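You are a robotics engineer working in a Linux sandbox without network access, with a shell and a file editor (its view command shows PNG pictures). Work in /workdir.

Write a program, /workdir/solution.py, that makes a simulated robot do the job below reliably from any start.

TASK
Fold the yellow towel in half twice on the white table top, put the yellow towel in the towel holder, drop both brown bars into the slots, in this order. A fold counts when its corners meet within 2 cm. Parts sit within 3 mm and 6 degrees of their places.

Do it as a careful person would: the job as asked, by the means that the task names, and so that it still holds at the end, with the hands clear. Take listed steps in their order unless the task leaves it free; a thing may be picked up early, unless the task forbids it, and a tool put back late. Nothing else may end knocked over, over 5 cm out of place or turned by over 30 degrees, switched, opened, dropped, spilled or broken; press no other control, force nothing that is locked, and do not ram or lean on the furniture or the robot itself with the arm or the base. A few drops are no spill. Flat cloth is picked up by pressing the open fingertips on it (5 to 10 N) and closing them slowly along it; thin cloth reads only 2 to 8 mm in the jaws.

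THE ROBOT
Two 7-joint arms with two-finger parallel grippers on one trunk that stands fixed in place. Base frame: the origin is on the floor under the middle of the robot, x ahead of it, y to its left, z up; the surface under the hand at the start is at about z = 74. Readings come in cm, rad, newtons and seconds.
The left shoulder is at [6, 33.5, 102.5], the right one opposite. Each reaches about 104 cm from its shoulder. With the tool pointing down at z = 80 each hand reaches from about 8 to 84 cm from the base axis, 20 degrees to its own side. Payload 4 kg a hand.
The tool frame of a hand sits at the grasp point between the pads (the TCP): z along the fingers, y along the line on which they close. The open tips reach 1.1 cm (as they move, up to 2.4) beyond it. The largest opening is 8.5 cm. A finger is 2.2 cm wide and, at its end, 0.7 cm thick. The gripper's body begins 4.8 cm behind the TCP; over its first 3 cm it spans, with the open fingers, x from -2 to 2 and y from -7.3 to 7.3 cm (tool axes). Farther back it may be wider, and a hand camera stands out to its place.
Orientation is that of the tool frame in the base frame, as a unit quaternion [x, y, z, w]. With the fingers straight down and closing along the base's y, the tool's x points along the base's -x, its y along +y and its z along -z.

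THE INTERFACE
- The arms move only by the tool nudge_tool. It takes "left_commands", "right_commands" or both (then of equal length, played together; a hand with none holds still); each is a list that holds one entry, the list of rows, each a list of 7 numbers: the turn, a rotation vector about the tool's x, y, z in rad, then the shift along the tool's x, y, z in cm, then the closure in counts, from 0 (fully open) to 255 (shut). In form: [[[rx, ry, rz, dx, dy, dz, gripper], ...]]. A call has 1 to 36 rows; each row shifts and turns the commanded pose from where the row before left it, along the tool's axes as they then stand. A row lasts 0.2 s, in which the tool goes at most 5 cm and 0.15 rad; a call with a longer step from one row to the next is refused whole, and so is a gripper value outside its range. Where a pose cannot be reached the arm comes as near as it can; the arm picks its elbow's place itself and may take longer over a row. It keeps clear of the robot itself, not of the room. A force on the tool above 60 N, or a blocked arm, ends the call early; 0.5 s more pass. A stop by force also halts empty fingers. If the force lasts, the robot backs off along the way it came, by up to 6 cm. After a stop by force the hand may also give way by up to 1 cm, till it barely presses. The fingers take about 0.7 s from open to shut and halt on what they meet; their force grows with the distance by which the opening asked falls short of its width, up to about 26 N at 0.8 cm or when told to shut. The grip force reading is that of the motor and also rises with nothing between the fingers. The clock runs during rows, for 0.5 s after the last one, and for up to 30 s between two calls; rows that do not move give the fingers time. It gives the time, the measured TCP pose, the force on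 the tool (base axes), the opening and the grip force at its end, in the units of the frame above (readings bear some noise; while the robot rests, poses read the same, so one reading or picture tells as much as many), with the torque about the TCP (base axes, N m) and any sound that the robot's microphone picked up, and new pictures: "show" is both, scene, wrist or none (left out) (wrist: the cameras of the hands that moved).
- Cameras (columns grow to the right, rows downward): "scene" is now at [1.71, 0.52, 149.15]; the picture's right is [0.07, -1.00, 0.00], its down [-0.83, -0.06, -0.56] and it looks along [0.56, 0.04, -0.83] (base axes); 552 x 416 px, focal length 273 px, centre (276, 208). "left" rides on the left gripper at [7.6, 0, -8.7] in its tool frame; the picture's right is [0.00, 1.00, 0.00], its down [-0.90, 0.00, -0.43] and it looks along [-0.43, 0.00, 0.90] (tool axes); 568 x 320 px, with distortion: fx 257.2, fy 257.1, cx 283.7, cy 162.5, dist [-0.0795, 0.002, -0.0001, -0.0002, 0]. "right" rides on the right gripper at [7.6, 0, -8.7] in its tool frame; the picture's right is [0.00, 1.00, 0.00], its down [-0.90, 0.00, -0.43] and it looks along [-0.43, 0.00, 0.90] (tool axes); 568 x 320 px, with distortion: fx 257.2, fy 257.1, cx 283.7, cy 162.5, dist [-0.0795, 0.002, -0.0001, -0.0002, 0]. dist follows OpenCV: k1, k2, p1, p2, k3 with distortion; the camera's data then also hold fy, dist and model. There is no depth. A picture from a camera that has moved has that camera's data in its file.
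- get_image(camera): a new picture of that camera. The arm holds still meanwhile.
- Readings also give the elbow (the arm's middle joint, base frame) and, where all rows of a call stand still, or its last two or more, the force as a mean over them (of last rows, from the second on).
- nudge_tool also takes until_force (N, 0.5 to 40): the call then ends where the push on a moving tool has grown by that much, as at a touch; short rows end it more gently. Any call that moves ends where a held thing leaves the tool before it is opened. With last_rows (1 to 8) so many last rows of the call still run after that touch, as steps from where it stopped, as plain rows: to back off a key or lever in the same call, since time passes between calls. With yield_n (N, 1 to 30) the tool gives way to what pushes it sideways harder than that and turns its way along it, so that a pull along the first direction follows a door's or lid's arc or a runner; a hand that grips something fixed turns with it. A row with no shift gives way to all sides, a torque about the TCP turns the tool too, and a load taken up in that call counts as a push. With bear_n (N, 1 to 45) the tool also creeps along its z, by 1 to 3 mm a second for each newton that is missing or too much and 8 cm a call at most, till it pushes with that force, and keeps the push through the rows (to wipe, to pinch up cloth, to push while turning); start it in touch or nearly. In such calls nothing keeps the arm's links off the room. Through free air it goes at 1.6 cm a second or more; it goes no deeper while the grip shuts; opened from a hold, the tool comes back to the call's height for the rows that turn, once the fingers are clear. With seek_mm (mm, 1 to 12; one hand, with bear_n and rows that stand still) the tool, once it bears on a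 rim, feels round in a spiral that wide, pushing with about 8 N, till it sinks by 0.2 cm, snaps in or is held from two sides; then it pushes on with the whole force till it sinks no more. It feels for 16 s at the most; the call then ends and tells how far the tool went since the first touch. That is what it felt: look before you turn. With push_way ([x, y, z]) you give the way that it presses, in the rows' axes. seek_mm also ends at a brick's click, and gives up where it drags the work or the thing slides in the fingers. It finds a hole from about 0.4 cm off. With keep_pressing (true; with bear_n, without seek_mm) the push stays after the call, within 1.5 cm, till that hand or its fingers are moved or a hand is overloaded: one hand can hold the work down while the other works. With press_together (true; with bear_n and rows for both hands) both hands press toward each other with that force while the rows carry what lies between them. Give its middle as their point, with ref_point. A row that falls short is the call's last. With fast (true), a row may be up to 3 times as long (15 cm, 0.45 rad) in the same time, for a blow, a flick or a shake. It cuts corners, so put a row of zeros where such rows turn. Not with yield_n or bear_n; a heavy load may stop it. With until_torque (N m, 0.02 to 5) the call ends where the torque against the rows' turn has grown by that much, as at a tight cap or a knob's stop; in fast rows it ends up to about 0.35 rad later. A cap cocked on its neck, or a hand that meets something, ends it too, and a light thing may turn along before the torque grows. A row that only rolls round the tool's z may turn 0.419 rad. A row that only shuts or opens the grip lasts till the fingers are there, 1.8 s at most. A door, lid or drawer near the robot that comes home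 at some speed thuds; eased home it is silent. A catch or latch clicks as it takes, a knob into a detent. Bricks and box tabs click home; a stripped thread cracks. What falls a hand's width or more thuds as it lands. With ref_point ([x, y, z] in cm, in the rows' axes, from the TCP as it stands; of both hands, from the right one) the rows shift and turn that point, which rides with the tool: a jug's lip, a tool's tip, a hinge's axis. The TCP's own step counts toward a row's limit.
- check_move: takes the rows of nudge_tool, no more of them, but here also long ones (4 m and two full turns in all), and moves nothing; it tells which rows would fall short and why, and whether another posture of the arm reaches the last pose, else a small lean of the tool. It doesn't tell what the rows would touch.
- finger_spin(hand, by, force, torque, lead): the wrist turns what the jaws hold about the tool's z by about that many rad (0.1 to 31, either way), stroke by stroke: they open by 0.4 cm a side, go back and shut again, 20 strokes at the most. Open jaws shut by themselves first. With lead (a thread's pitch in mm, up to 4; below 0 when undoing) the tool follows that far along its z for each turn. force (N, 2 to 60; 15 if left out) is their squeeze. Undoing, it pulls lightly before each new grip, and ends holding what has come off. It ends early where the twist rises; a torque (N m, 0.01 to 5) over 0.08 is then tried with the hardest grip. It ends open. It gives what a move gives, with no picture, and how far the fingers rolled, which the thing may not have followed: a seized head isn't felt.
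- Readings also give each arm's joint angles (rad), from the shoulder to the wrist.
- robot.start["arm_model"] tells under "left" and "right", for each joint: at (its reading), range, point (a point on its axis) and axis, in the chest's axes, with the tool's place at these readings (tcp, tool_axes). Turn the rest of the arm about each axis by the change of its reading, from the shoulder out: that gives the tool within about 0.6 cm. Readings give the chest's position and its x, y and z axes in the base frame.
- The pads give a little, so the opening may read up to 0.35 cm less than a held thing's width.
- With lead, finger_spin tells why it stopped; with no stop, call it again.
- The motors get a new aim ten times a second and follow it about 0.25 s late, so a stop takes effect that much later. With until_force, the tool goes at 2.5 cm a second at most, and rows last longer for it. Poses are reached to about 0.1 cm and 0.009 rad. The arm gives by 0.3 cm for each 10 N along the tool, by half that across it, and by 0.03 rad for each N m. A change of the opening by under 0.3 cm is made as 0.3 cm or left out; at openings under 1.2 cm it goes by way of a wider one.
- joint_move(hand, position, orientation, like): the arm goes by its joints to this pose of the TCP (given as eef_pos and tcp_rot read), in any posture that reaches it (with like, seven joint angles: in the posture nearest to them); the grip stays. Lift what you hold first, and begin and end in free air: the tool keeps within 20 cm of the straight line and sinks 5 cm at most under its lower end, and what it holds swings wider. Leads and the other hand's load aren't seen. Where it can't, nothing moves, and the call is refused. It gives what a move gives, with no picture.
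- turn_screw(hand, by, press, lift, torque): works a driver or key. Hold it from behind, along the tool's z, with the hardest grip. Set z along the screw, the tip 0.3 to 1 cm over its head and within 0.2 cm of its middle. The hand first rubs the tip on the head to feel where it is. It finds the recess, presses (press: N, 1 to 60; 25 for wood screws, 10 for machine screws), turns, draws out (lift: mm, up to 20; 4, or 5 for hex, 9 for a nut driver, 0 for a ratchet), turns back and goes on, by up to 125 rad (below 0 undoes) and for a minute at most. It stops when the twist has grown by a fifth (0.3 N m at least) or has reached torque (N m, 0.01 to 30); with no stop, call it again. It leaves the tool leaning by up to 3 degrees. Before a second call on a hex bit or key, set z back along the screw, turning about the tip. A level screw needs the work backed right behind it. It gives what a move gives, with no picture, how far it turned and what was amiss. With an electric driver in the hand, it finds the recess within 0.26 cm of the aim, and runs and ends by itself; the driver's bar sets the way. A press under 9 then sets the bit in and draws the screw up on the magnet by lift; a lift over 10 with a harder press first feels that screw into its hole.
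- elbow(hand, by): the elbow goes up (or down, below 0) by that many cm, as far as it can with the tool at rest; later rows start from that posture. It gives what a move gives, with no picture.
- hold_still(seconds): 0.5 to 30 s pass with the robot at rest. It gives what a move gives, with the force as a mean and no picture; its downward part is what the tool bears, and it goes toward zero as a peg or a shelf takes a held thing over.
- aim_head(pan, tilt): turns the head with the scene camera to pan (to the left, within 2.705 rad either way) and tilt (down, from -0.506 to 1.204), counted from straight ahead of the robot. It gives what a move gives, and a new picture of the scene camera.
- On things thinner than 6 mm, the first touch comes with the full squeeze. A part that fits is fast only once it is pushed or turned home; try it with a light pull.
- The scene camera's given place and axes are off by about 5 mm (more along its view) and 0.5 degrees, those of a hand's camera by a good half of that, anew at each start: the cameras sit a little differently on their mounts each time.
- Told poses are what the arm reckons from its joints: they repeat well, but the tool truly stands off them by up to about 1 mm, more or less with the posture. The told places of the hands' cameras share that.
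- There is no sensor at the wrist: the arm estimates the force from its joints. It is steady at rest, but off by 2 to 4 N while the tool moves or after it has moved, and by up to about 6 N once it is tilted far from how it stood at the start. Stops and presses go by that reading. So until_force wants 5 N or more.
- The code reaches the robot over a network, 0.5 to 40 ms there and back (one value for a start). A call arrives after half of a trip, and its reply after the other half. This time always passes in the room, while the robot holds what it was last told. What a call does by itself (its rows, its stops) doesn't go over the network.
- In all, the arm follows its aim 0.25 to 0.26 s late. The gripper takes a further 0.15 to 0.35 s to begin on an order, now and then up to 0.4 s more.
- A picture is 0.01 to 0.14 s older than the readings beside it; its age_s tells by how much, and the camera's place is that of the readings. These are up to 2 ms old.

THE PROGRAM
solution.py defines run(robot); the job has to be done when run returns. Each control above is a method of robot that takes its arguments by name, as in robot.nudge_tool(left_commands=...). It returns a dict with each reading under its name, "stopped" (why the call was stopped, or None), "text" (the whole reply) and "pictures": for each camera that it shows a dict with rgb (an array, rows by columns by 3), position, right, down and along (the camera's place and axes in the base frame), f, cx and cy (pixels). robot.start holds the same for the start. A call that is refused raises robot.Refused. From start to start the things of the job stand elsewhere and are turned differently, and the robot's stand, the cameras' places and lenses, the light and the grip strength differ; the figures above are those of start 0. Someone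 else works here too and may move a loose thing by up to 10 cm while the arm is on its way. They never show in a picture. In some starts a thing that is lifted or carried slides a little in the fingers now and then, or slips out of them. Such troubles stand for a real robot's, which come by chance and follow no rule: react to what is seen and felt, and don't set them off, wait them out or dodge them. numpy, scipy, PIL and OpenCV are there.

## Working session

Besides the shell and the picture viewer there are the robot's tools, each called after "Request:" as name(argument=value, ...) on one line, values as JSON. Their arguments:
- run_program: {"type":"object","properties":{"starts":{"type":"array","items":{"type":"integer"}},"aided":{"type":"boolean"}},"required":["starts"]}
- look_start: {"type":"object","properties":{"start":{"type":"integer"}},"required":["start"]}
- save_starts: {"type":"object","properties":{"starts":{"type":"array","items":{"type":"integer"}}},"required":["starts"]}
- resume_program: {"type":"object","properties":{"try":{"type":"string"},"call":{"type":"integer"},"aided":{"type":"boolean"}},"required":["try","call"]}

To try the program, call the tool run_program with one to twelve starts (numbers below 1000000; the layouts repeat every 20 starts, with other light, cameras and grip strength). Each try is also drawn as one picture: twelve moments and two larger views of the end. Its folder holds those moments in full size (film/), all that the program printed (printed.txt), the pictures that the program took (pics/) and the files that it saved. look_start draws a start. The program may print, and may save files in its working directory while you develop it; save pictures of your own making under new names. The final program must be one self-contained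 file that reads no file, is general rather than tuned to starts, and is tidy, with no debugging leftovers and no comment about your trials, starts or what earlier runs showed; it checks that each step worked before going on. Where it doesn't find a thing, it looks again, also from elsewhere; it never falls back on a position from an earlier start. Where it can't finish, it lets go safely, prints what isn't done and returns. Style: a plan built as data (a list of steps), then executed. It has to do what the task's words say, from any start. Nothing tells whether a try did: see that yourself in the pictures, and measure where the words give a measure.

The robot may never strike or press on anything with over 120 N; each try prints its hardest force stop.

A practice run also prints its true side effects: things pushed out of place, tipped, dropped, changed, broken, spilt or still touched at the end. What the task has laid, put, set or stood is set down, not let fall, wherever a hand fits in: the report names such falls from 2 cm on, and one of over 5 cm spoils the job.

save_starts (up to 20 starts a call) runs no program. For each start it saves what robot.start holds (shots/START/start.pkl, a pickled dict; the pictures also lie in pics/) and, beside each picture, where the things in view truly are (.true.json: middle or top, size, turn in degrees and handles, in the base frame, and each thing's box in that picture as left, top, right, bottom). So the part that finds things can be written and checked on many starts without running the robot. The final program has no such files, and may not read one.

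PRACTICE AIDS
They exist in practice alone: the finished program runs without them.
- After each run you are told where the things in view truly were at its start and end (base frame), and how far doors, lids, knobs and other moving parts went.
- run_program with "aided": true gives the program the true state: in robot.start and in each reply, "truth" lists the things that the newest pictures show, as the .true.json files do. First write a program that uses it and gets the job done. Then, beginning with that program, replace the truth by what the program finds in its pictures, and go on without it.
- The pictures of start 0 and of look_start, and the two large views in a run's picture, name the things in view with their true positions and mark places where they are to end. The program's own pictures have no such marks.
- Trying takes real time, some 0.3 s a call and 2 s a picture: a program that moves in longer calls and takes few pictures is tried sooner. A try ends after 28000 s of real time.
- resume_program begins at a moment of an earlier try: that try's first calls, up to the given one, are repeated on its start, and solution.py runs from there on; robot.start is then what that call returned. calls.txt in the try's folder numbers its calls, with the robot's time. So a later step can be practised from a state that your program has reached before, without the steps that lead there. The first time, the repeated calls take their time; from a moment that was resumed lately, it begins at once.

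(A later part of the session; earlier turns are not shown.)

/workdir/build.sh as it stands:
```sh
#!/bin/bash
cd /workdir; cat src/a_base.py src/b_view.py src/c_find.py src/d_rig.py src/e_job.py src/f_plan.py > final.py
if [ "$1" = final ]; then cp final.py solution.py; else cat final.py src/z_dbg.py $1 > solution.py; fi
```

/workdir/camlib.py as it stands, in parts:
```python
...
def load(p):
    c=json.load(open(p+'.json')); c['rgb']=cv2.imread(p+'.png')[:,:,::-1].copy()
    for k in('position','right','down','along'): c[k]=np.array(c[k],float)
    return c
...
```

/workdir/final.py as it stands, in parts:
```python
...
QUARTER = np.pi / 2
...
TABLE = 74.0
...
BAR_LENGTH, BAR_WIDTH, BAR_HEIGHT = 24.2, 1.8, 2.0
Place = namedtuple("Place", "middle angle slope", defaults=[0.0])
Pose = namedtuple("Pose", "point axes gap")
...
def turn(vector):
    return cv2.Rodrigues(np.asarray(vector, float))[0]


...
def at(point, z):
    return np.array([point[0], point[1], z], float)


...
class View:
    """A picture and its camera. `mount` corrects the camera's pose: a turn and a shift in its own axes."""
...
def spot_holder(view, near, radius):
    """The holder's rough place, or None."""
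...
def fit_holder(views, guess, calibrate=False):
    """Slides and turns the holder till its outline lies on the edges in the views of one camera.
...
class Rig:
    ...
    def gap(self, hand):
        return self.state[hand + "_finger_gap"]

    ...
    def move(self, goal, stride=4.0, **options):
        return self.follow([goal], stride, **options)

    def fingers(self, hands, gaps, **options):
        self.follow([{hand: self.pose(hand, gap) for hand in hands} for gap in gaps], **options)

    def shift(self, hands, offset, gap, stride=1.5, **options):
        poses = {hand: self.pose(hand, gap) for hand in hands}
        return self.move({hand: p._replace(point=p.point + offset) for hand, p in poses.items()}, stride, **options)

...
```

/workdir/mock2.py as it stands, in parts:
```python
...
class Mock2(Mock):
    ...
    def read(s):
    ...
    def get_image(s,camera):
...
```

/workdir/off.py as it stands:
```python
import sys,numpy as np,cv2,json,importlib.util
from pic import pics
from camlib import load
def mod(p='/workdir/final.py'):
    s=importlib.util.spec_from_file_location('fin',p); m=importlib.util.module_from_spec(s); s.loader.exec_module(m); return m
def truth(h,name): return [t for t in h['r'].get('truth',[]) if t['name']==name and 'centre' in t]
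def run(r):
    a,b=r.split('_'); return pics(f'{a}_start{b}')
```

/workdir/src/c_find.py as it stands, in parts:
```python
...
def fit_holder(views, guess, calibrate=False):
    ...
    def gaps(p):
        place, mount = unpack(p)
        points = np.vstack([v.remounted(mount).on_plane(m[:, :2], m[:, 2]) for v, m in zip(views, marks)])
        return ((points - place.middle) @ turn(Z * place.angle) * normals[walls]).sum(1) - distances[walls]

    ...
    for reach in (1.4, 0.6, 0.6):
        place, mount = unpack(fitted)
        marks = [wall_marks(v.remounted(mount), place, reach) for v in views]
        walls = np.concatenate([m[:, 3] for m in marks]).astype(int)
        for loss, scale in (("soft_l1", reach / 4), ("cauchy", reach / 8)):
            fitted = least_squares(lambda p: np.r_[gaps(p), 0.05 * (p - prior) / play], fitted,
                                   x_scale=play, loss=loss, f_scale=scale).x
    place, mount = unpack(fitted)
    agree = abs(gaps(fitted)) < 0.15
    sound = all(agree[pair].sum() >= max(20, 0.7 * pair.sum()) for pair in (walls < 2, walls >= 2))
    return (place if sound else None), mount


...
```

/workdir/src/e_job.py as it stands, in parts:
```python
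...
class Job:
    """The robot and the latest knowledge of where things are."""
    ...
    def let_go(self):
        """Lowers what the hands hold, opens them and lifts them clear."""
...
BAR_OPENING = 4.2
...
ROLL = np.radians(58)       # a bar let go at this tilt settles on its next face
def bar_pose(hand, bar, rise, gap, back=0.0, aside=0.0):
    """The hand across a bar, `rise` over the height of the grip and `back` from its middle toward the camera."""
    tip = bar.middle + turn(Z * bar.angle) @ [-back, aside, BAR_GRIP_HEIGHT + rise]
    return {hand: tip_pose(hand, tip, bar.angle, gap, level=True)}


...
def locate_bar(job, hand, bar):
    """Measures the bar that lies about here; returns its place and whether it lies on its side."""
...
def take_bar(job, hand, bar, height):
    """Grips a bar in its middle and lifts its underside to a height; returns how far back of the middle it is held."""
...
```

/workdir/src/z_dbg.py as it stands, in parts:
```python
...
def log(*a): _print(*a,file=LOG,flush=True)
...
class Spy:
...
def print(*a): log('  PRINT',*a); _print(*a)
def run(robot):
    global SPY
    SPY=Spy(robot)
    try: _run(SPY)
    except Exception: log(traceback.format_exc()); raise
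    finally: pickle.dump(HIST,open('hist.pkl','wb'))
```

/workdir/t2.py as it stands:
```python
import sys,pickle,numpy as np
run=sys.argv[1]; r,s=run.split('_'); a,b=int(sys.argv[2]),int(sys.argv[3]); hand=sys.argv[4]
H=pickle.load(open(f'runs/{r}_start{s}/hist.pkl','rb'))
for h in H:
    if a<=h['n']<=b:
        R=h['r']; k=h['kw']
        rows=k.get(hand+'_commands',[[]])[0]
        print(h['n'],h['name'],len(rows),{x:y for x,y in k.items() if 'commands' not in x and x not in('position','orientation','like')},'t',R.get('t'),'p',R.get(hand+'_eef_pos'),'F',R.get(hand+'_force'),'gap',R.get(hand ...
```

```bash
cd /workdir && cat > t14.py <<'E'
import sys,pickle,glob,numpy as np
from scipy.spatial.transform import Rotation as Ro
def tw(R):
    t=[t for t in (R.get('truth') or []) if t['name']=='yellow towel' and 'own_corners' in t]
    return np.array(t[0]['own_corners']) if t else None
def depth(g): return 2.4-5.715*(1-np.sqrt(1-(g/11.43-0.1045)**2))
def tip(R,hand):
    M=Ro.from_quat(R[hand+'_tcp_rot']).as_matrix(); return np.array(R[hand+'_eef_pos'])+M[:,2]*depth(R[hand+'_finger_gap']),M
def row(d,c,R,e):
    u=np.cross(c[0]-c[1]+c[3]-c[2],[0,0,1]); u[2]=0; u/=np.linalg.norm(u); n=np.cross([0,0,1],u)
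    s=d[5:].ljust(12); top,bot=(c[0]+c[1])/2,(c[2]+c[3])/2
    p,M=tip(R,'right'); q,_=tip(R,'left')
    s+=' R lat top %5.2f bot %5.2f in top %.1f bot %.1f g%.2f | L lat %5.2f in %.1f g%.2f'%((p-top)@n,(p-bot)@n,(p-top)@u,(p-bot)@u,R['right_finger_gap'],(q-top)@n,(q-top)@u,R['left_finger_gap'])
    D=np.linalg.norm(e[:,None]-e[None],axis=2)
    s+=' | F1 %.1f %.1f => y(c3,c2,c1) %s M %.1f'%(np.linalg.norm(c[0]-c[3]),np.linalg.norm(c[1]-c[2]),np.round((e[[3,2,1]]-e[0])[:,1],1),D.max())
    print(s)
for run in sys.argv[1:]:
  for d in sorted(glob.glob(f'runs/{run}_start*'),key=lambda d:int(d.split('start')[1])):
    try: H=pickle.load(open(d+'/hist.pkl','rb'))
    except Exception as e: continue
    if isinstance(H[0],tuple):
        i=[k for k,h in enumerate(H) if h[0]=='closed']
        if len(i)<2: continue
        i=i[1]; e=[h[1] for h in H[i:] if h[0]=='F2 up']
        if e: row(d,tw(H[i-1][1]),H[i][1],tw(e[0]))
        continue
    for i,h in enumerate(H):
        k=h.get('kw',{}); R=h['r']
        if k.get('bear_n') and 'left_commands' in k and 'right_commands' in k and ('again' in h.get('tag','') or 'twice' in h.get('tag','') or 'second' in h.get('tag','')):
            g=[r[6] for r in k['left_commands'][0]]
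            if g[-1]>250 and g[0]<250:
                c=[tw(x['r']) for x in H[:i] if tw(x['r']) is not None and x.get('pic')][-1]
                e=[tw(x['r']) for x in H[i+6:] if tw(x['r']) is not None and x.get('pic')]
                e=[x for x in e if x[:,2].max()<76]
                row(d,c,R,e[0]); break
E
python3 t14.py 012 013 014 015
```

```text
012_start0   R lat top  0.15 bot  0.05 in top 2.0 bot 1.7 g0.53 | L lat -0.16 in 19.2 g0.40 | F1 0.4 0.5 => y(c3,c2,c1) [-0.1 -0.5 -1.2] M 1.3
012_start1   R lat top  0.12 bot  0.01 in top 2.1 bot 1.5 g0.45 | L lat -0.09 in 19.3 g0.45 | F1 0.6 0.7 => y(c3,c2,c1) [-0.3 -0.5 -1. ] M 1.1
012_start3   R lat top  0.44 bot -0.04 in top 2.0 bot 1.5 g0.72 | L lat  0.59 in 19.1 g0.36 | F1 1.4 0.6 => y(c3,c2,c1) [ 0.6  0.  -0.6] M 1.7
012_start5   R lat top  0.23 bot -0.02 in top 2.1 bot 1.6 g0.51 | L lat  0.03 in 19.1 g0.32 | F1 0.6 0.7 => y(c3,c2,c1) [-0.4 -0.6 -1.1] M 1.2
012_start6   R lat top  0.27 bot -0.02 in top 2.1 bot 1.6 g0.55 | L lat -0.05 in 19.2 g0.35 | F1 0.5 0.7 => y(c3,c2,c1) [-0.2 -0.5 -1.1] M 1.2
012_start10  R lat top  0.49 bot -0.58 in top 1.8 bot 2.0 g0.40 | L lat  0.67 in 18.9 g0.43 | F1 1.1 1.5 => y(c3,c2,c1) [1.4 0.8 0.3] M 1.5
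012_start11  R lat top  0.64 bot -0.17 in top 1.8 bot 1.9 g0.60 | L lat  0.52 in 18.9 g0.32 | F1 0.8 1.1 => y(c3,c2,c1) [ 1.   0.6 -0.6] M 1.8
012_start12  R lat top  0.10 bot -0.00 in top 1.9 bot 1.5 g0.50 | L lat -0.10 in 19.2 g0.36 | F1 0.4 0.6 => y(c3,c2,c1) [-0.1 -0.4 -1.1] M 1.2
012_start14  R lat top  0.56 bot -0.10 in top 1.8 bot 2.0 g0.84 | L lat  0.35 in 19.0 g0.89 | F1 0.6 1.1 => y(c3,c2,c1) [1.3 0.7 0.1] M 1.6
012_start15  R lat top  0.26 bot -0.03 in top 2.0 bot 1.7 g0.61 | L lat -0.01 in 19.1 g0.46 | F1 0.3 0.6 => y(c3,c2,c1) [ 0.1 -0.3 -1. ] M 1.2
012_start19  R lat top  0.22 bot -0.08 in top 2.0 bot 1.4 g0.80 | L lat  0.02 in 19.3 g0.55 | F1 0.6 0.9 => y(c3,c2,c1) [ 0.9  0.7 -0.6] M 1.6
013_start0   R lat top  0.64 bot -0.17 in top 1.7 bot 1.7 g0.40 | L lat  0.74 in 19.0 g0.92 | F1 1.1 1.3 => y(c3,c2,c1) [1.4 1.1 0.4] M 1.7
013_start1   R lat top  0.10 bot -0.05 in top 1.9 bot 1.5 g0.39 | L lat -0.13 in 19.2 g0.39 | F1 0.4 0.7 => y(c3,c2,c1) [-0.2 -0.5 -1. ] M 1.1
013_start3   R lat top  0.40 bot  0.07 in top 2.1 bot 1.2 g0.76 | L lat  0.59 in 19.2 g0.32 | F1 1.8 0.5 => y(c3,c2,c1) [ 0.3  0.  -0.4] M 2.2
013_start5   R lat top  0.24 bot -0.01 in top 1.9 bot 1.4 g0.40 | L lat -0.06 in 19.3 g0.40 | F1 0.6 0.7 => y(c3,c2,c1) [-0.1 -0.4 -0.9] M 1.0
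013_start6   R lat top  0.26 bot  0.03 in top 1.9 bot 1.4 g0.47 | L lat -0.06 in 19.2 g0.35 | F1 0.5 0.6 => y(c3,c2,c1) [ 0.3 -0.5 -1. ] M 1.8
013_start7   R lat top  0.12 bot -0.03 in top 2.0 bot 1.4 g0.39 | L lat  0.04 in 19.3 g0.35 | F1 0.7 0.5 => y(c3,c2,c1) [-0.1 -0.4 -1.1] M 1.2
013_start10  R lat top  0.07 bot -0.13 in top 2.0 bot 1.5 g0.40 | L lat -0.08 in 19.2 g0.40 | F1 0.5 0.7 => y(c3,c2,c1) [-0.1 -0.4 -1. ] M 1.1
013_start11  R lat top  0.16 bot -0.04 in top 2.0 bot 1.4 g0.36 | L lat -0.06 in 19.3 g0.32 | F1 0.5 0.8 => y(c3,c2,c1) [-0.2 -0.7 -1.2] M 1.3
013_start12  R lat top  0.16 bot  0.01 in top 1.9 bot 1.6 g0.50 | L lat -0.01 in 19.2 g0.40 | F1 0.4 0.5 => y(c3,c2,c1) [-0.2 -0.4 -1. ] M 1.1
013_start14  R lat top  0.19 bot -0.06 in top 2.0 bot 1.6 g0.48 | L lat -0.02 in 19.2 g0.36 | F1 0.4 0.7 => y(c3,c2,c1) [ 0.  -0.5 -1.1] M 1.2
013_start15  R lat top  0.24 bot -0.05 in top 1.9 bot 1.6 g0.42 | L lat -0.00 in 19.2 g0.46 | F1 0.3 0.6 => y(c3,c2,c1) [-0.2 -0.5 -1.1] M 1.2
013_start19  R lat top  0.17 bot  0.02 in top 1.9 bot 1.4 g0.40 | L lat -0.07 in 19.3 g0.36 | F1 0.6 0.6 => y(c3,c2,c1) [-0.1 -0.4 -1. ] M 1.1
014_start2   R lat top  0.04 bot  0.26 in top 1.5 bot 0.7 g0.29 | L lat -0.44 in 19.0 g0.35 | F1 0.5 1.4 => y(c3,c2,c1) [ 5.6 -2.7 -0.5] M 15.5
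014_start3   R lat top  0.17 bot  0.43 in top 1.6 bot 0.8 g0.28 | L lat -0.30 in 19.1 g0.44 | F1 0.6 1.2 => y(c3,c2,c1) [ 1.6  0.4 -0.8] M 13.2
014_start5   R lat top -0.03 bot  0.70 in top 1.4 bot 0.4 g0.29 | L lat -0.80 in 18.7 g0.25 | F1 1.0 1.7 => y(c3,c2,c1) [ 3.7 -7.4 -0.8] M 24.4
014_start7   R lat top  0.09 bot  0.20 in top 1.4 bot 0.5 g0.31 | L lat -0.39 in 18.7 g0.23 | F1 0.6 1.2 => y(c3,c2,c1) [-0.1 -0.8 -2.7] M 2.8
014_start10  R lat top -0.03 bot  0.02 in top 1.4 bot 0.9 g0.36 | L lat -0.25 in 18.9 g0.36 | F1 0.4 0.8 => y(c3,c2,c1) [-0.2 -0.6 -1.3] M 1.4
014_start13  R lat top  0.42 bot -0.03 in top 1.6 bot 0.3 g0.47 | L lat  0.38 in 19.1 g0.86 | F1 1.5 1.2 => y(c3,c2,c1) [1.6 1.1 0.8] M 2.6
014_start14  R lat top  0.22 bot  0.23 in top 1.5 bot 0.8 g0.43 | L lat -0.41 in 18.8 g0.29 | F1 0.4 1.0 => y(c3,c2,c1) [ 1.1  0.8 -0.1] M 1.6
014_start16  R lat top  0.23 bot  0.14 in top 1.7 bot 1.2 g0.83 | L lat -0.17 in 19.1 g0.43 | F1 0.5 0.7 => y(c3,c2,c1) [0.9 0.7 0. ] M 1.6
014_start17  R lat top  0.07 bot  0.18 in top 1.5 bot 0.9 g0.32 | L lat -0.33 in 18.9 g0.40 | F1 0.3 1.0 => y(c3,c2,c1) [-0.1 -0.8 -2.7] M 2.8
014_start18  R lat top  0.02 bot -0.03 in top 1.5 bot 0.9 g0.44 | L lat -0.26 in 18.9 g0.67 | F1 0.3 1.0 => y(c3,c2,c1) [-0.2 -0.7 -2.8] M 2.8
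014_start19  R lat top -0.03 bot  0.67 in top 1.5 bot 1.2 g0.25 | L lat -0.67 in 19.1 g0.25 | F1 1.0 1.2 => y(c3,c2,c1) [ 3.7 -5.8 -0.3] M 20.3
015_start2   R lat top  0.58 bot -0.43 in top 2.5 bot 2.6 g0.96 | L lat  0.19 in 18.8 g0.35 | F1 0.9 1.4 => y(c3,c2,c1) [ 7.8 -3.  -0.5] M 16.0
015_start3   R lat top  0.05 bot  0.11 in top 2.8 bot 1.8 g0.32 | L lat -0.22 in 18.9 g0.36 | F1 0.7 1.3 => y(c3,c2,c1) [ 0.  -0.4 -2.5] M 2.6
015_start14  R lat top  0.76 bot -0.45 in top 2.3 bot 2.4 g1.08 | L lat  0.39 in 18.5 g0.40 | F1 1.1 1.6 => y(c3,c2,c1) [ 7.7 -0.8  0.5] M 16.4
015_start18  R lat top  0.14 bot -0.21 in top 2.9 bot 2.5 g0.36 | L lat -0.13 in 19.2 g0.84 | F1 0.3 0.8 => y(c3,c2,c1) [ 1.4 -1.7 -2.7] M 4.5
```

```bash
cd /workdir && for r in 002 003 004 005 006 007 008 009 010 011 012; do d=$(ls -d runs/${r}_start* | head -1); echo "== $r ($(ls -d runs/${r}_start* | wc -l))"; awk '/^(LAY|VAR)=/{f=1} f' $d/solution.py | grep -v "^LAY" | grep -E "VAR|^     [0-9]|pinch|edge\(" | cut -c1-230 | head -7; done
```

```text
== 002 (1)
== 003 (1)
== 004 (4)
== 005 (4)
== 006 (2)
== 007 (1)
== 008 (4)
== 009 (12)
        pinch2(b,hands(m+n*(inner-gap/2),ang,8.7,Y2,-D(ang)*np.radians(-8) if kind=='E' else None),gap,10,both(n))
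        pinch2(b,hands(m+n*1.5,ang,7.5,Y3),4.5,10,{'left':-D(ang),'right':D(ang)})
        pinch2(b,hands(m+n*(inner-s*gap/2),ang,8.7,Y2),gap,10,both(s*n))
    pinch2(b,hands(m,ang,13.5,Y1),4,7)
    pinch2(b,hands(m,ang,9,Y2),5,7)
== 010 (6)
VAR=[(0,15,1.2,0),(0,15,0.8,4),(0,0,0.5,4),(0,45,1.0,0),(45,45,1.0,0),(45,55,1.0,4),(0,45,1.0,4)]
        for i,v in enumerate(VAR): lay3(b,e,np.pi/2,S,back,L,74,*v,tag,again=i<len(VAR)-1)
        pinch3(b,m,ang,S,gap); lift3(b,m,ang,S,97,W+[8,0,0],np.pi/2,'F1 '); series(W+[-8,0,0],S,21-gap/2+.3,'F1 ')
        pinch3(b,m,ang,S,gap); lift3(b,m,ang,S,92,W+[8,0,0],np.pi/2,'F2 '); series(W+[-2,0,0],S,15-gap/2+.3,'F2 ')
        pinch3(b,m,ang,S,gap); lift3(b,m,ang,S,91,W+[12,0,0],np.pi/2,'F1 '); series(W+[-1,0,0],S,15-gap/2+.3,'F1 ')
        pinch3(b,m,ang,S,gap); lift3(b,m,ang,S,97,W+[14,0,0],np.pi/2,'F2 '); series(W+[-4,0,0],S,21-gap/2+.3,'F2 ')
== 011 (12)
VAR={0:(4.4,4.9,'a'),5:(5,4.9,'a'),7:(4.4,4.9,'a'),3:(5,4.9,'a'),1:(4.4,4.9,'a'),14:(5,8.5,'a'),
     12:(4.4,4.9,'b'),6:(5,8.5,'b'),10:(5,4.9,'c'),15:(4.4,8.5,'c'),11:(5,4.9,'d'),19:(4.4,4.9,'d')}
    pinch4(b,m,ang,S,gap,8); lift4(b,m,ang,S,95,tag)
    t=towel(robot.start); H=np.array(thing(robot.start,'towel holder')[0]['centre']); k=LAY[tuple(t['centre'][:2])]; g1,g2,kind=VAR[k]; log(kind,g1,g2,H)
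    pinch4(b,m,ang,S,g1); lift4(b,m,ang,S,98,'F1 ')
    pinch4(b,m,ang,S,g2); lift4(b,m,ang,S,92,'F2 ')
== 012 (12)
VAR={0:(4.3,0.3),5:(4.3,0.45),7:(3.9,0.3),3:(3.9,0.45),1:(4.7,0.3),14:(4.7,0.45),
     12:(4.3,0.3),6:(4.3,0.45),10:(4.3,0.15),15:(4.3,0.6),11:(7.6,0.3),19:(7.6,0.45)}
    edge(b,m,ang,S,n,inner,h); m=m+n*(inner-0.5); lift4(b,m,ang,S,93,tag)
    t=towel(robot.start); H=np.array(thing(robot.start,'towel holder')[0]['centre']); k=LAY[tuple(t['centre'][:2])]; v=VAR[k]; log(v,H)
    pinch5(b,m,ang,S,4.6); lift4(b,m,ang,S,98,'F1 ')
    pinch5(b,m,ang,S,4.9); lift4(b,m,ang,S,92,'F2 ')
```

```bash
cd /workdir && cat > t15.py <<'E'
import sys,pickle,glob,re,numpy as np
from t14 import tw,tip
E
sed -i 's/^for run in sys.argv\[1:\]:/for run in (sys.argv[1:] if __name__=="__main__" else []):/' t14.py
cat >> t15.py <<'E'
def M(e): return np.linalg.norm(e[:,None]-e[None],axis=2).max()
for run in sys.argv[1:]:
  for d in sorted(glob.glob(f'runs/{run}_start*'),key=lambda d:int(d.split('start')[1])):
    H=pickle.load(open(d+'/hist.pkl','rb'))
    v=open(d+'/log.txt').readline().split(')')[0]
    s=d[5:].ljust(12)+v.ljust(11)
    for i,h in enumerate(H):
        if h[0]=='bear':
            c=tw([x[1] for x in H[:i] if x[0].endswith(' up')][-1]); p,Q=tip(h[1],'right'); q,_=tip(h[1],'left'); u=(q-p); u[2]=0; u/=np.linalg.norm(u); n=np.cross([0,0,1],u)
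            w=abs((c-p)@n)-h[1]['right_finger_gap']/2
            e=[x[1] for x in H[i:] if x[0].endswith(' up')]
            R=H[i+1][1]
            s+=' | in %.1f..%.1f len %.1f g%.2f/%.2f %.1f>%s'%(((p-c)@u).min(),((p-c)@u).max(),w.mean(),R['left_finger_gap'],R['right_finger_gap'],M(c),'%.1f'%M(tw(e[0])) if e else '-')
    print(s)
E
python3 t15.py 012 013; grep -h -A4 "put the towel\|stow" runs/014_start{10,13,14,16,7,17,18}/log.txt | cut -c1-170 | head -40
```

```text
012_start0  (4.3, 0.3   | in 2.3..2.8 len 10.2 g0.00/0.44 1.3>18.9 | in -12.2..-1.5 len 6.9 g0.00/0.00 18.9>19.1 | in -9.9..6.1 len 0.7 g0.00/0.59 19.1>28.8
#58 t=116 put the towel in the holder
 #64 towel sides [21.0,15.3,21.5,15.3] mid-err [-0.3,-0.2] own [[0.2,-0.2,-0.2],[0.4,-0.6,-0.4],[-0.1,-1.3,-0.5]] F1 0.3 0.9 M 1.4 top 75.7
   #70 gaps 0.4 0.76
   #71 gaps 0.36 0.72
   #72 gaps 0.36 0.68
--
 #85 stowed M 0.8 mid [-0.2,2.4] top 76.8
#85 t=172 set a bar into the far slots
 #92 bar [-0.37,0.25] -0.1
   #97 STOP stopped in row 3 (right hand): the held thing left the tool; the commanded pose is now the measured one
  PRINT set a bar into the far slots: stopped in row 3 (right hand): the held thing left the tool; the commanded pose is now the measured one
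--
#128 t=210 put the towel in the holder
 #134 towel sides [21.2,15.9,20.9,14.7] mid-err [-0.1,0.3] own [[2.0,1.6,0.4],[1.5,1.1,0.2],[0.6,0.8,0.0]] F1 2.6 1.0 M 2.6 top 75.9
   #140 gaps 0.43 0.62
   #141 gaps 0.39 0.59
   #142 gaps 0.39 0.47
--
 #155 stowed M 2.6 mid [-0.1,1.9] top 76.5
#155 t=269 set a bar into the far slots
 #162 bar [-0.1,0.29] 0.3
 #165 bar [-0.27,0.27] 0.4
 #181 bar [0.0,0.08] 0.1
--
#58 t=123 put the towel in the holder
 #64 towel sides [21.2,16.0,20.7,15.1] mid-err [-0.3,0.2] own [[1.2,1.1,0.0],[1.0,0.8,-0.2],[0.5,-0.1,-0.4]] F1 1.6 1.0 M 1.6 top 76.1
   #70 gaps 1.08 0.53
   #71 gaps 0.32 0.4
   #72 gaps 0.32 0.4
--
 #85 stowed M 2.0 mid [0.2,1.9] top 78.1
#85 t=184 set a bar into the far slots
 #92 bar [-0.11,0.19] -0.5
 #95 bar [-0.14,0.17] -0.5
 #111 bar [-0.09,0.0] 0.2
--
#58 t=118 put the towel in the holder
 #64 towel sides [21.7,15.7,21.2,15.3] mid-err [-0.1,0.5] own [[1.2,0.9,0.0],[1.4,0.7,-0.3],[0.9,0.0,-0.4]] F1 1.5 0.9 M 1.6 top 76.3
   #70 gaps 0.43 1.12
   #71 gaps 0.32 1.04Traceback (most recent call last):
  File "/workdir/t15.py", line 14, in <module>
    R=H[i+1][1]
      ~^^^^^
IndexError: list index out of range
```

```bash
cd /workdir && sed -i "s/if h\[0\]=='bear':/if h[0]=='bear' and i+1<len(H):/" t15.py && python3 t15.py 013
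```

```text
013_start0  (4.3, 0.3   | in 0.7..1.6 len 10.7 g0.48/0.40 1.7>2.1 | in 0.3..1.4 len 9.8 g1.08/0.44 2.1>11.4
013_start1  (4.7, 0.3   | in 1.4..1.8 len 9.3 g0.39/0.76 1.1>1.1 | in 1.4..2.2 len 8.4 g0.53/1.09 1.1>2.1 | in 0.3..1.6 len 8.1 g1.12/1.09 2.1>3.3
013_start3  (3.9, 0.45  | in -1.8..0.5 len 10.6 g0.40/1.00 2.2>11.0
013_start5  (4.3, 0.45  | in 1.5..2.0 len 9.8 g0.61/0.80 1.0>1.5 | in 1.4..2.3 len 8.9 g0.84/0.84 1.5>2.9 | in 0.8..2.3 len 8.3 g0.84/0.47 2.9>1.4
013_start6  (4.3, 0.45  | in 1.0..2.1 len 10.0 g0.45/0.45 1.8>1.8 | in -0.0..1.7 len 10.0 g0.75/0.68 1.8>5.1 | in -2.8..1.2 len 9.7 g0.85/1.25 5.1>4.4
013_start7  (3.9, 0.3   | in 1.3..1.8 len 10.2 g0.35/0.90 1.2>1.0 | in 1.2..1.7 len 10.0 g0.74/0.51 1.0>4.0 | in 0.1..0.8 len 10.3 g0.35/1.21 4.0>1.3
013_start10 (4.3, 0.15  | in 1.3..1.8 len 9.8 g0.72/0.76 1.1>0.6 | in 1.6..2.0 len 9.0 g0.79/0.76 0.6>3.3 | in -1.7..1.4 len 9.5 g1.08/0.68 3.3>1.1
013_start11 (7.6, 0.3   | in 1.6..2.1 len 6.4 g0.76/0.76 1.3>0.7 | in 1.9..2.4 len 4.4 g0.72/1.44 0.7>1.9 | in 1.8..2.2 len 1.1 g0.80/1.32 1.9>5.1
013_start12 (4.3, 0.3   | in 1.1..1.8 len 10.0 g0.83/0.76 1.1>0.7 | in 1.2..1.7 len 9.5 g0.86/0.94 0.7>1.8 | in 0.5..0.9 len 9.2 g0.94/0.86 1.8>2.1
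013_start14 (4.7, 0.45  | in 1.2..1.7 len 9.6 g0.55/0.84 1.2>1.6 | in 1.2..2.6 len 8.5 g0.89/0.89 1.6>2.5 | in 0.5..1.3 len 8.7 g1.08/1.08 2.5>2.7
013_start15 (4.3, 0.6   | in 1.5..1.9 len 9.8 g0.91/0.84 1.2>0.9 | in 1.9..2.3 len 9.1 g0.61/0.87 0.9>1.4 | in 1.4..2.3 len 8.6 g0.65/1.06 1.4>2.8
013_start19 (7.6, 0.45  | in 1.2..1.8 len 6.4 g0.76/0.72 1.1>0.6 | in 1.6..2.0 len 5.0 g0.72/0.80 0.6>1.3 | in 1.5..2.2 len 3.1 g0.80/1.01 1.3>1.6
```

```bash
cd /workdir && cat pic.py; cat > t16.py <<'E'
from off import *
m=mod()
src=open('final.py').read()
for r in ['015_0','015_5','015_10','015_13','015_17','015_19','015_2','015_16']:
    H,P=run(r); k=[n for n in sorted(P) if 'left' in P[n]['file']][0]
    v=m.View(load(P[k]['file']['left'])); t=truth(P[k],'towel holder')[0]
    k0=sorted(P)[0]; g=m.spot_holder(m.View(load(P[k0]['file']['scene'])),(50,25),25)
    out={}
    import types
    real=m.least_squares
    def ls(f,x,**kw):
        res=real(f,x,**kw); out['r']=f(res.x)[:-3]; out['x']=res.x; return res
    m.least_squares=ls; p,_=m.fit_holder([v],g); m.least_squares=real
    print(r,np.round(g.middle[:2]-t['centre'][:2],1),p is not None,np.round(out['x'][:2]-t['centre'][:2],2),len(out['r']),np.round(np.percentile(abs(out['r']),[30,50,70,90]),2))
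E
python3 t16.py
```

```text
import pickle,glob,sys
def pics(run):
    """call number -> {camera: path without extension}"""
    H=pickle.load(open(f'/workdir/runs/{run}/hist.pkl','rb')); out={}; F=sorted(set(f.split('/')[-1][:3] for f in glob.glob(f'/workdir/runs/{run}/pics/*.png')))
    W=[h for h in H if h['pic']]
    assert len(W)==len(F)-1,(len(W),len(F))
    for h,f in zip(W,F[1:]): h['file']={c:f'/workdir/runs/{run}/pics/{f}_{c}' for c in h['pic']}; out[h['n']]=h
    return H,out
015_0 [-0.5 -0.5] False [ 0.42 -0.07] 180 [0.02 0.04 0.6  0.6 ]
015_5 [0.  0.5] False [0.05 0.11] 227 [0.02 0.16 0.47 0.58]
015_10 [-0.5  0.5] False [-0.49  0.06] 187 [0.02 0.04 0.4  0.6 ]
015_13 [ 0.  -1.5] False [0.56 0.09] 178 [0.02 0.04 0.6  0.6 ]
015_17 [0. 0.] False [-0.24  0.01] 200 [0.02 0.06 0.39 0.44]
015_19 [-0.5  1.5] False [0.33 0.13] 188 [0.02 0.04 0.46 0.48]
015_2 [0.5 0. ] True [-0.29  0.21] 178 [0.04 0.04 0.14 0.16]
015_16 [-0.5 -0.5] True [0.3  0.45] 186 [0.02 0.02 0.04 0.1 ]
```

```bash
cd /workdir && python3 - <<'E'
import re
p='src/c_find.py'; s=open(p).read()
s=s.replace("    agree = abs(gaps(fitted)) < 0.15\n","    agree = abs(gaps(fitted)) < (0.15 if mount.any() else 0.8)\n")
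open(p,'w').write(s)
p='src/z_dbg.py'; s=open(p).read()
s=s.replace("    finally: pickle.dump(HIST,open('hist.pkl','wb'))","""    finally:
        pickle.dump(HIST,open('hist.pkl','wb'))""")
open(p,'w').write(s)
E
python3 t2.py 015_3 229 241 left
cat > mkres.py <<'E'
# mkres.py RUN_START -> prints code that gives a resumed run its arm model
import sys,pickle
s=sys.argv[1].split('_')[1]
import glob
f=glob.glob(f'shots/{s}/start.pkl') or glob.glob('shots/0/start.pkl')
S=pickle.load(open(f[0],'rb'))
print('ARM=%r\nCHEST=%r'%(S['arm_model'],S['chest position']))
print('''def resumed(robot):
    global SPY
    robot.start.setdefault('arm_model',ARM); robot.start.setdefault('chest position',CHEST)
    SPY=Spy(robot); return Job(SPY)
''')
E
python3 mkres.py 015_3 > src/x2.py; cat >> src/x2.py <<'E'
def bars(tag,cam='left'):
    SPY.get_image(camera=cam); log(SPY.n,tag,[(t['centre'],t['tilt'],t['foot_top_z']) for t in TR['holder bar'] if t['centre'][1]<30])
def run(robot):
    job=resumed(robot); rig=job.rig
    job.holder=Place(np.array([54.0,40.3,74]),0.01); job.bench=np.array([52.5,10,74.]); rig.mounts['left']=np.r_[np.radians([-0.05,0.29,-0.15]),0.08,-0.19,0.08]
    bar,rolled=locate_bar(job,'left',Place(np.array([53.1,-6,74.]),0.))
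    hand='left'
    goal=Place(at(job.bench,TABLE),QUARTER)
    take_bar(job,hand,bar._replace(middle=at(bar.middle,TABLE)),77.2)
    rig.move(bar_pose(hand, goal, 3.2, 0), 2.0); bars('carried')
    down = bar_pose(hand, goal, 0.05, 0)[hand]
    roll, axis = turn(-Y * ROLL), goal.middle + Z * BAR_HEIGHT / 2
    down = Pose(axis + Z * 1.2 + roll @ (down.point - axis), roll @ down.axes, 0)
    rig.move({hand: down._replace(point=down.point + Z * 2)}, 2.0); bars('tilted')
    rig.move({hand: down}, 0.4, until_force=7); bars('down')
    rig.shift([hand],-Z*1.5,0,0.25,until_force=6); bars('touch'); log(rig.tip(hand),rig.state['left_force']); bars('touch','scene')
    rig.fingers([hand], [2.6] * 2); bars('open')
    for k in range(3): rig.shift([hand], -1 * down.axes[:, 2], 2.6, 0.5); bars('back')
    rig.shift([hand], Z * 10, BAR_OPENING, 2.5); bars('up')
    pickle.dump(HIST,open('hist.pkl','wb'))
E
./build.sh src/x2.py; sed -n 226,231p runs/015_start3/calls.txt | cut -c1-150
```

```text
229 get_image 0 {'camera': 'left'} t None p None F None gap None gf None  []
230 nudge_tool 5 {} t 370.8 p [53.2, -6.12, 79.68] F [-2.8, -1.7, 0.9] gap 4.24 gf 0.0  []
231 nudge_tool 1 {} t 371.6 p [53.19, -6.08, 79.53] F [-2.4, -0.8, 0.4] gap 4.24 gf 0.1  []
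232 nudge_tool 6 {'until_force': 10} t 373.3 p [53.23, -6.03, 76.58] F [-0.4, -2.0, -0.3] gap 4.24 gf 0.1  []
233 nudge_tool 4 {} t 375.5 p [53.23, -6.05, 76.59] F [0.0, -2.3, 1.8] gap 2.0 gf 39.2  []
234 nudge_tool 3 {} t 376.6 p [53.22, -6.01, 79.83] F [-1.9, -0.7, -1.9] gap 2.0 gf 38.1  []
235 nudge_tool 9 {} t 378.9 p [52.6, 9.93, 80.0] F [-0.8, -2.6, -0.3] gap 2.0 gf 38.7  []
236 nudge_tool 9 {} t 381.3 p [50.98, 10.07, 79.2] F [-2.9, -2.2, -2.7] gap 2.0 gf 38.9  []
237 nudge_tool 6 {'until_force': 7} t 383.0 p [50.93, 10.01, 77.06] F [-1.9, -1.4, -3.2] gap 2.0 gf 38.9  []
238 nudge_tool 2 {} t 384.4 p [50.92, 10.01, 77.13] F [-2.4, -2.3, -1.8] gap 2.6 gf 0.0  []
239 nudge_tool 5 {} t 385.9 p [46.7, 10.08, 79.74] F [-2.8, -0.8, -0.9] gap 2.6 gf 0.0  []
240 nudge_tool 4 {} t 387.4 p [46.62, 10.03, 89.72] F [-2.3, -0.7, -1.4] gap 4.2 gf 0.2  []
241 joint_move 0 {'hand': 'left'} t 393.3 p [52.5, 3.45, 94.06] F [-1.7, -1.6, -0.8] gap 4.2 gf 0.1  []
226 366.8 s get_image
227 367.8 s nudge_tool
228 368.8 s hold_still
229 368.9 s get_image
230 370.8 s nudge_tool
231 371.6 s nudge_tool
```

Request:
resume_program(try="015_start3", call=228, aided=true)

```text
start 3: the program ran to its end; ended at 404 s after 37 calls; force stops 0; side effects: none; picture: runs/016_start3/film.png
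truly, at the start (base frame, cm): yellow towel middle [60.8, 4.1, 74.1], its own corners [[71.4, 27.3, 74.1], [42.6, 21.9, 74.1], [50.2, -18.8, 74.1], [79.0, -13.7, 74.1]], 100% lying open; white table top top [68.5, -16.5, 74.0], turned 90.0 degrees; towel holder top [54.0, 40.5, 74.8], turned 90.0 degrees; holder bar middle [55.6, -23.9, 75.0], turned 179.0 degrees; holder bar middle [51.8, -32.0, 75.0], turned 176.0 degrees; towel holder middle [54.0, 40.5, 77.0], turned -90.0 degrees; teal mailer left inner wall middle [48.5, -38.8, 74.1], turned to 0.0 degrees (shut 90.0, open 0.0); teal mailer left wall top middle [48.5, -41.7, 74.1], turned to 0.0 degrees (shut 90.0, open 0.0); teal mailer left outer wall middle [48.5, -44.7, 74.1], turned to -0.0 degrees (shut 90.0, open 0.0); teal mailer left front ear middle [40.6, -45.4, 74.1], turned to -0.0 degrees (shut 90.0, open 0.0)
truly, at the end (base frame, cm): yellow towel middle [54.3, 42.2, 75.2], its own corners [[44.0, 48.8, 75.3], [43.6, 47.8, 74.9], [44.8, 50.0, 74.9], [45.3, 50.4, 75.2]], 28% lying open; white table top top [68.5, -16.5, 74.0], turned 90.0 degrees; towel holder top [54.0, 40.3, 74.8], turned 91.0 degrees; holder bar middle [60.0, 40.3, 79.0], turned 91.0 degrees; holder bar middle [54.0, 10.1, 74.9], turned 92.0 degrees; teal mailer front wall middle [40.5, -56.0, 74.1], turned to 0.0 degrees (shut 90.0, open 0.0); teal mailer right front ear middle [40.6, -66.6, 74.1], turned to -0.0 degrees (shut 90.0, open 0.0); teal mailer middle [48.5, -56.0, 74.1], turned -90.0 degrees; teal mailer left front ear middle [40.6, -45.4, 74.1], turned to -0.0 degrees (shut 90.0, open 0.0); teal mailer right outer wall middle [48.5, -67.2, 74.1], turned to -0.0 degrees (shut 90.0, open 0.0); teal mailer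 right wall top middle [48.5, -70.2, 74.1], turned to 0.0 degrees (shut 90.0, open 0.0); teal mailer left outer wall middle [48.5, -44.7, 74.1], turned to -0.0 degrees (shut 90.0, open 0.0); teal mailer right inner wall middle [48.5, -73.1, 74.1], turned to 0.0 degrees (shut 90.0, open 0.0); towel holder middle [54.0, 40.3, 77.0], turned -89.0 degrees; teal mailer left wall top middle [48.5, -41.7, 74.1], turned to 0.0 degrees (shut 90.0, open 0.0); teal mailer back wall middle [56.6, -56.0, 74.1], turned to -0.0 degrees (shut 90.0, open 0.0)
truly, parts that move: teal mailer left inner wall turns from 90 (shut) to 0 (open) degrees: 0 at the start, 0 to 0 on the way, 0 at the end; teal mailer left wall top turns from 90 (shut) to 0 (open) degrees: 0 at the start, 0 to 0 on the way, 0 at the end; teal mailer left outer wall turns from 90 (shut) to 0 (open) degrees: -0 at the start, -0 to -0 on the way, -0 at the end; teal mailer left front ear turns from 90 (shut) to 0 (open) degrees: -0 at the start, -0 to -0 on the way, -0 at the end; teal mailer front wall turns from 90 (shut) to 0 (open) degrees: 0 at the start, 0 to 0 on the way, 0 at the end; teal mailer right front ear turns from 90 (shut) to 0 (open) degrees: -0 at the start, -0 to -0 on the way, -0 at the end; teal mailer right outer wall turns from 90 (shut) to 0 (open) degrees: -0 at the start, -0 to -0 on the way, -0 at the end; teal mailer right wall top turns from 90 (shut) to 0 (open) degrees: 0 at the start, 0 to 0 on the way, 0 at the end
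```

```bash
cd /workdir && cat runs/016_start3/log.txt | cut -c1-200; ls runs/016_start3/pics | head -30
```

```text
 #13 bar left [-0.9,-46.3,74.9] err [0.1,-0.1,0.54] -0.3 slope 0 tilt 90 ROLLED
20 carried [([52.6, 10.1, 78.2], 90, [77.3, 79.2])]
22 tilted [([52.4, 10.3, 78.2], 32, [76.8, 79.6])]
24 down [([52.6, 10.1, 76.1], 32, [74.7, 77.5])]
   #25 STOP stopped in row 5 (left hand): the force on the tool changed by as much as was asked; the commanded pose now li
26 touch [([52.6, 10.1, 75.8], 32, [74.4, 77.2])]
[53.05617976  9.97884795 75.50043468] [-2.7, -0.3, -1.1]
27 touch [([52.6, 10.1, 75.8], 32, [74.4, 77.2])]
29 open [([54.0, 10.1, 74.9], 90, [74.0, 75.8])]
31 back [([54.0, 10.1, 74.9], 90, [74.0, 75.8])]
33 back [([54.0, 10.1, 74.9], 90, [74.0, 75.8])]
35 back [([54.0, 10.1, 74.9], 90, [74.0, 75.8])]
37 up [([54.0, 10.1, 74.9], 90, [74.0, 75.8])]
268_left.json
268_left.png
271_left.json
271_left.png
275_left.json
275_left.png
278_left.json
278_left.png
285_left.json
285_left.png
287_left.json
287_left.png
289_left.json
289_left.png
291_left.json
291_left.png
292_scene.json
292_scene.png
294_left.json
294_left.png
296_left.json
296_left.png
298_left.json
298_left.png
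300_left.json
300_left.png
302_left.json
302_left.png
```

```bash
cd /workdir && python3 mkres.py 015_3 > src/x2.py; cat >> src/x2.py <<'E'
def bars(tag,cam='left'):
    SPY.get_image(camera=cam); log(SPY.n,tag,[(t['centre'],t['tilt'],t['foot_top_z']) for t in TR['holder bar'] if t['centre'][1]<30])
def run(robot):
    job=resumed(robot); rig=job.rig
    job.holder=Place(np.array([54.0,40.3,74]),0.01); job.bench=np.array([52.5,10,74.]); rig.mounts['left']=np.r_[np.radians([-0.05,0.29,-0.15]),0.08,-0.19,0.08]
    guess=Place(np.array([53.1,-6,74.]),0.)
    hand='left'
    for up,ang,og in [(0.7,60,2.5),(0.7,60,2.5),(0.5,60,2.5),(0.5,60,2.5),(0.9,58,2.5),(0.9,58,2.5),(0.7,64,2.5),(0.7,64,2.5)]:
      try:
        log('----',up,ang,og)
        bar,rolled=locate_bar(job,'left',guess)
        guess=goal=Place(at(job.bench,TABLE),QUARTER)
        take_bar(job,hand,bar._replace(middle=at(bar.middle,TABLE+up)),77.2)
        rig.move(bar_pose(hand, goal, 3.2, 0), 2.0)
        down = bar_pose(hand, goal, up, 0)[hand]
        roll, axis = turn(-Y * np.radians(ang)), goal.middle + Z * BAR_HEIGHT / 2
        down = Pose(axis + Z * 0.2 + roll @ (down.point - axis), roll @ down.axes, 0)
        rig.move({hand: down._replace(point=down.point + Z * 2)}, 2.0)
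        rig.move({hand: down}, 0.25, until_force=6); bars('down'); log(rig.tip(hand),rig.state['left_force'],rig.gap(hand))
        jaws=down.axes[:,1]*np.sign(down.axes[2,1])
        rig.shift([hand], jaws*0.25, og); rig.fingers([hand],[og]); bars('open')
        rig.shift([hand], -2.5 * down.axes[:, 2], og, 0.3)
        rig.shift([hand], Z * 10, BAR_OPENING, 2.5); bars('up')
      except Trouble as e: log('trouble',e); job.let_go()
    pickle.dump(HIST,open('hist.pkl','wb'))
E
./build.sh src/x2.py
```

```text
(no output)
```

Request:
resume_program(try="015_start3", call=228, aided=true)

```text
start 3: the program ran to its end; ended at 621 s after 194 calls; force stops 0; side effects: none; picture: runs/017_start3/film.png
truly, at the start (base frame, cm): yellow towel middle [60.8, 4.1, 74.1], its own corners [[71.4, 27.3, 74.1], [42.6, 21.9, 74.1], [50.2, -18.8, 74.1], [79.0, -13.7, 74.1]], 100% lying open; white table top top [68.5, -16.5, 74.0], turned 90.0 degrees; towel holder top [54.0, 40.5, 74.8], turned 90.0 degrees; holder bar middle [55.6, -23.9, 75.0], turned 179.0 degrees; holder bar middle [51.8, -32.0, 75.0], turned 176.0 degrees; towel holder middle [54.0, 40.5, 77.0], turned -90.0 degrees; teal mailer left inner wall middle [48.5, -38.8, 74.1], turned to 0.0 degrees (shut 90.0, open 0.0); teal mailer left wall top middle [48.5, -41.7, 74.1], turned to 0.0 degrees (shut 90.0, open 0.0); teal mailer left outer wall middle [48.5, -44.7, 74.1], turned to -0.0 degrees (shut 90.0, open 0.0); teal mailer left front ear middle [40.6, -45.4, 74.1], turned to -0.0 degrees (shut 90.0, open 0.0)
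truly, at the end (base frame, cm): yellow towel middle [54.3, 42.2, 75.2], its own corners [[44.0, 48.8, 75.3], [43.6, 47.8, 74.9], [44.8, 50.0, 74.9], [45.3, 50.4, 75.2]], 28% lying open; white table top top [68.5, -16.5, 74.0], turned 90.0 degrees; towel holder top [54.0, 40.3, 74.8], turned 91.0 degrees; holder bar middle [60.0, 40.3, 79.0], turned 91.0 degrees; holder bar middle [54.2, 9.9, 75.0], turned 90.0 degrees; teal mailer front wall middle [40.5, -56.0, 74.1], turned to 0.0 degrees (shut 90.0, open 0.0); teal mailer right front ear middle [40.6, -66.6, 74.1], turned to -0.0 degrees (shut 90.0, open 0.0); teal mailer middle [48.5, -56.0, 74.1], turned -90.0 degrees; teal mailer left front ear middle [40.6, -45.4, 74.1], turned to -0.0 degrees (shut 90.0, open 0.0); teal mailer right outer wall middle [48.5, -67.2, 74.1], turned to -0.0 degrees (shut 90.0, open 0.0); teal mailer right wall top middle [48.5, -70.2, 74.1], turned to 0.0 degrees (shut 90.0, open 0.0); teal mailer left outer wall middle [48.5, -44.7, 74.1], turned to -0.0 degrees (shut 90.0, open 0.0); teal mailer right inner wall middle [48.5, -73.1, 74.1], turned to 0.0 degrees (shut 90.0, open 0.0); towel holder middle [54.0, 40.3, 77.0], turned -89.0 degrees; teal mailer left wall top middle [48.5, -41.7, 74.1], turned to 0.0 degrees (shut 90.0, open 0.0); teal mailer back wall middle [56.6, -56.0, 74.1], turned to -0.0 degrees (shut 90.0, open 0.0)
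truly, parts that move: teal mailer left inner wall turns from 90 (shut) to 0 (open) degrees: 0 at the start, 0 to 0 on the way, 0 at the end; teal mailer left wall top turns from 90 (shut) to 0 (open) degrees: 0 at the start, 0 to 0 on the way, 0 at the end; teal mailer left outer wall turns from 90 (shut) to 0 (open) degrees: -0 at the start, -0 to -0 on the way, -0 at the end; teal mailer left front ear turns from 90 (shut) to 0 (open) degrees: -0 at the start, -0 to -0 on the way, -0 at the end; teal mailer front wall turns from 90 (shut) to 0 (open) degrees: 0 at the start, 0 to 0 on the way, 0 at the end; teal mailer right front ear turns from 90 (shut) to 0 (open) degrees: -0 at the start, -0 to -0 on the way, -0 at the end; teal mailer right outer wall turns from 90 (shut) to 0 (open) degrees: -0 at the start, -0 to -0 on the way, -0 at the end; teal mailer right wall top turns from 90 (shut) to 0 (open) degrees: 0 at the start, 0 to 0 on the way, 0 at the end
```

```bash
cd /workdir && cat runs/017_start3/log.txt | cut -c1-130
```

```text
---- 0.7 60 2.5
 #13 bar left [-0.9,-46.3,74.9] err [0.07,-0.05,0.52] -0.4 slope 0 tilt 90 ROLLED
   #19 STOP stopped in row 7 (left hand): the held thing left the tool; the commanded pose is now the measured one
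trouble stopped in row 7 (left hand): the held thing left the tool; the commanded pose is now the measured one
---- 0.7 60 2.5
 #41 bar left [-1.4,-38.7,74.9] err [0.02,-0.09,0.5] 0.2 slope 1 tilt 90 ROLLED
   #49 STOP stopped in row 8 (left hand): the force on the tool changed by as much as was asked; the commanded pose now li
50 down [([52.5, 10.1, 75.5], 30, [74.2, 76.9])]
[52.416616   10.01629992 75.54792361] [-2.6, -1.7, 0.0] 2.0
53 open [([53.5, 10.1, 74.9], 90, [74.0, 75.8])]
56 up [([53.5, 10.1, 74.9], 90, [74.0, 75.8])]
---- 0.5 60 2.5
 #64 bar left [-0.5,-30.2,74.9] err [0.08,-0.01,0.41] 0.6 slope 1 tilt 90 ROLLED
   #72 STOP stopped in row 9 (left hand): the force on the tool changed by as much as was asked; the commanded pose now li
73 down [([52.5, 10.0, 75.6], 30, [74.3, 77.0])]
[52.61577787 10.00539175 75.52646405] [-2.5, -3.0, -0.4] 2.0
76 open [([53.3, 10.0, 74.9], 90, [74.0, 75.8])]
79 up [([53.3, 10.0, 74.9], 90, [74.0, 75.8])]
---- 0.5 60 2.5
 #87 bar left [-0.7,-30.3,74.9] err [0.1,-0.06,0.47] 0.4 slope 1 tilt 90 ROLLED
   #95 STOP stopped in row 9 (left hand): the force on the tool changed by as much as was asked; the commanded pose now li
96 down [([52.6, 10.0, 75.6], 30, [74.2, 76.9])]
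[52.62808442  9.94       75.54045626] [-1.3, -0.6, -1.2] 2.0
99 open [([53.3, 10.0, 74.9], 90, [74.0, 75.8])]
102 up [([53.3, 10.0, 74.9], 90, [74.0, 75.8])]
---- 0.9 58 2.5
 #110 bar left [-0.7,-30.3,74.9] err [0.14,-0.05,0.35] -0.4 slope 1 tilt 90 ROLLED
   #118 STOP stopped in row 9 (left hand): the force on the tool changed by as much as was asked; the commanded pose now li
119 down [([52.5, 10.1, 75.3], 32, [74.0, 76.7])]
[52.27133114 10.04968537 75.48263745] [-0.5, -1.2, -0.5] 2.0
122 open [([52.5, 10.1, 75.3], 34, [74.0, 76.7])]
125 up [([51.9, 10.1, 75.0], 0, [74.0, 76.0])]
---- 0.9 58 2.5
 #133 bar left [-2.1,-30.2,75.0] err [0.04,0.02,0.62] 0.1 slope 0 tilt 0 
   #141 STOP stopped in row 9 (left hand): the force on the tool changed by as much as was asked; the commanded pose now li
142 down [([52.5, 10.0, 75.3], 58, [74.0, 76.7])]
[52.36895778 10.00938635 75.40331447] [-2.6, -2.3, -0.5] 1.8
145 open [([53.8, 10.0, 75.0], 0, [74.0, 76.0])]
148 up [([53.8, 10.0, 75.0], 0, [74.0, 76.0])]
---- 0.7 64 2.5
 #156 bar left [-0.2,-30.3,75.0] err [0.05,0.1,0.41] 0.5 slope 2 tilt 0 
   #164 STOP stopped in row 9 (left hand): the force on the tool changed by as much as was asked; the commanded pose now li
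165 down [([52.4, 9.8, 75.8], 64, [74.5, 77.1])]
[52.43471256  9.9813867  75.77091002] [-1.9, -1.7, -1.5] 1.8
168 open [([53.6, 9.8, 75.0], 0, [74.0, 76.0])]
171 up [([53.6, 9.8, 75.0], 0, [74.0, 76.0])]
---- 0.7 64 2.5
 #179 bar left [-0.4,-30.5,75.0] err [0.1,0.07,0.38] 0.0 slope 1 tilt 0 
   #187 STOP stopped in row 8 (left hand): the force on the tool changed by as much as was asked; the commanded pose now li
188 down [([52.3, 9.9, 75.8], 63, [74.5, 77.1])]
[52.43088595  9.98424493 75.72317669] [-3.0, -1.2, -0.6] 1.8
191 open [([54.2, 9.9, 75.0], 0, [74.0, 76.0])]
194 up [([54.2, 9.9, 75.0], 0, [74.0, 76.0])]
```

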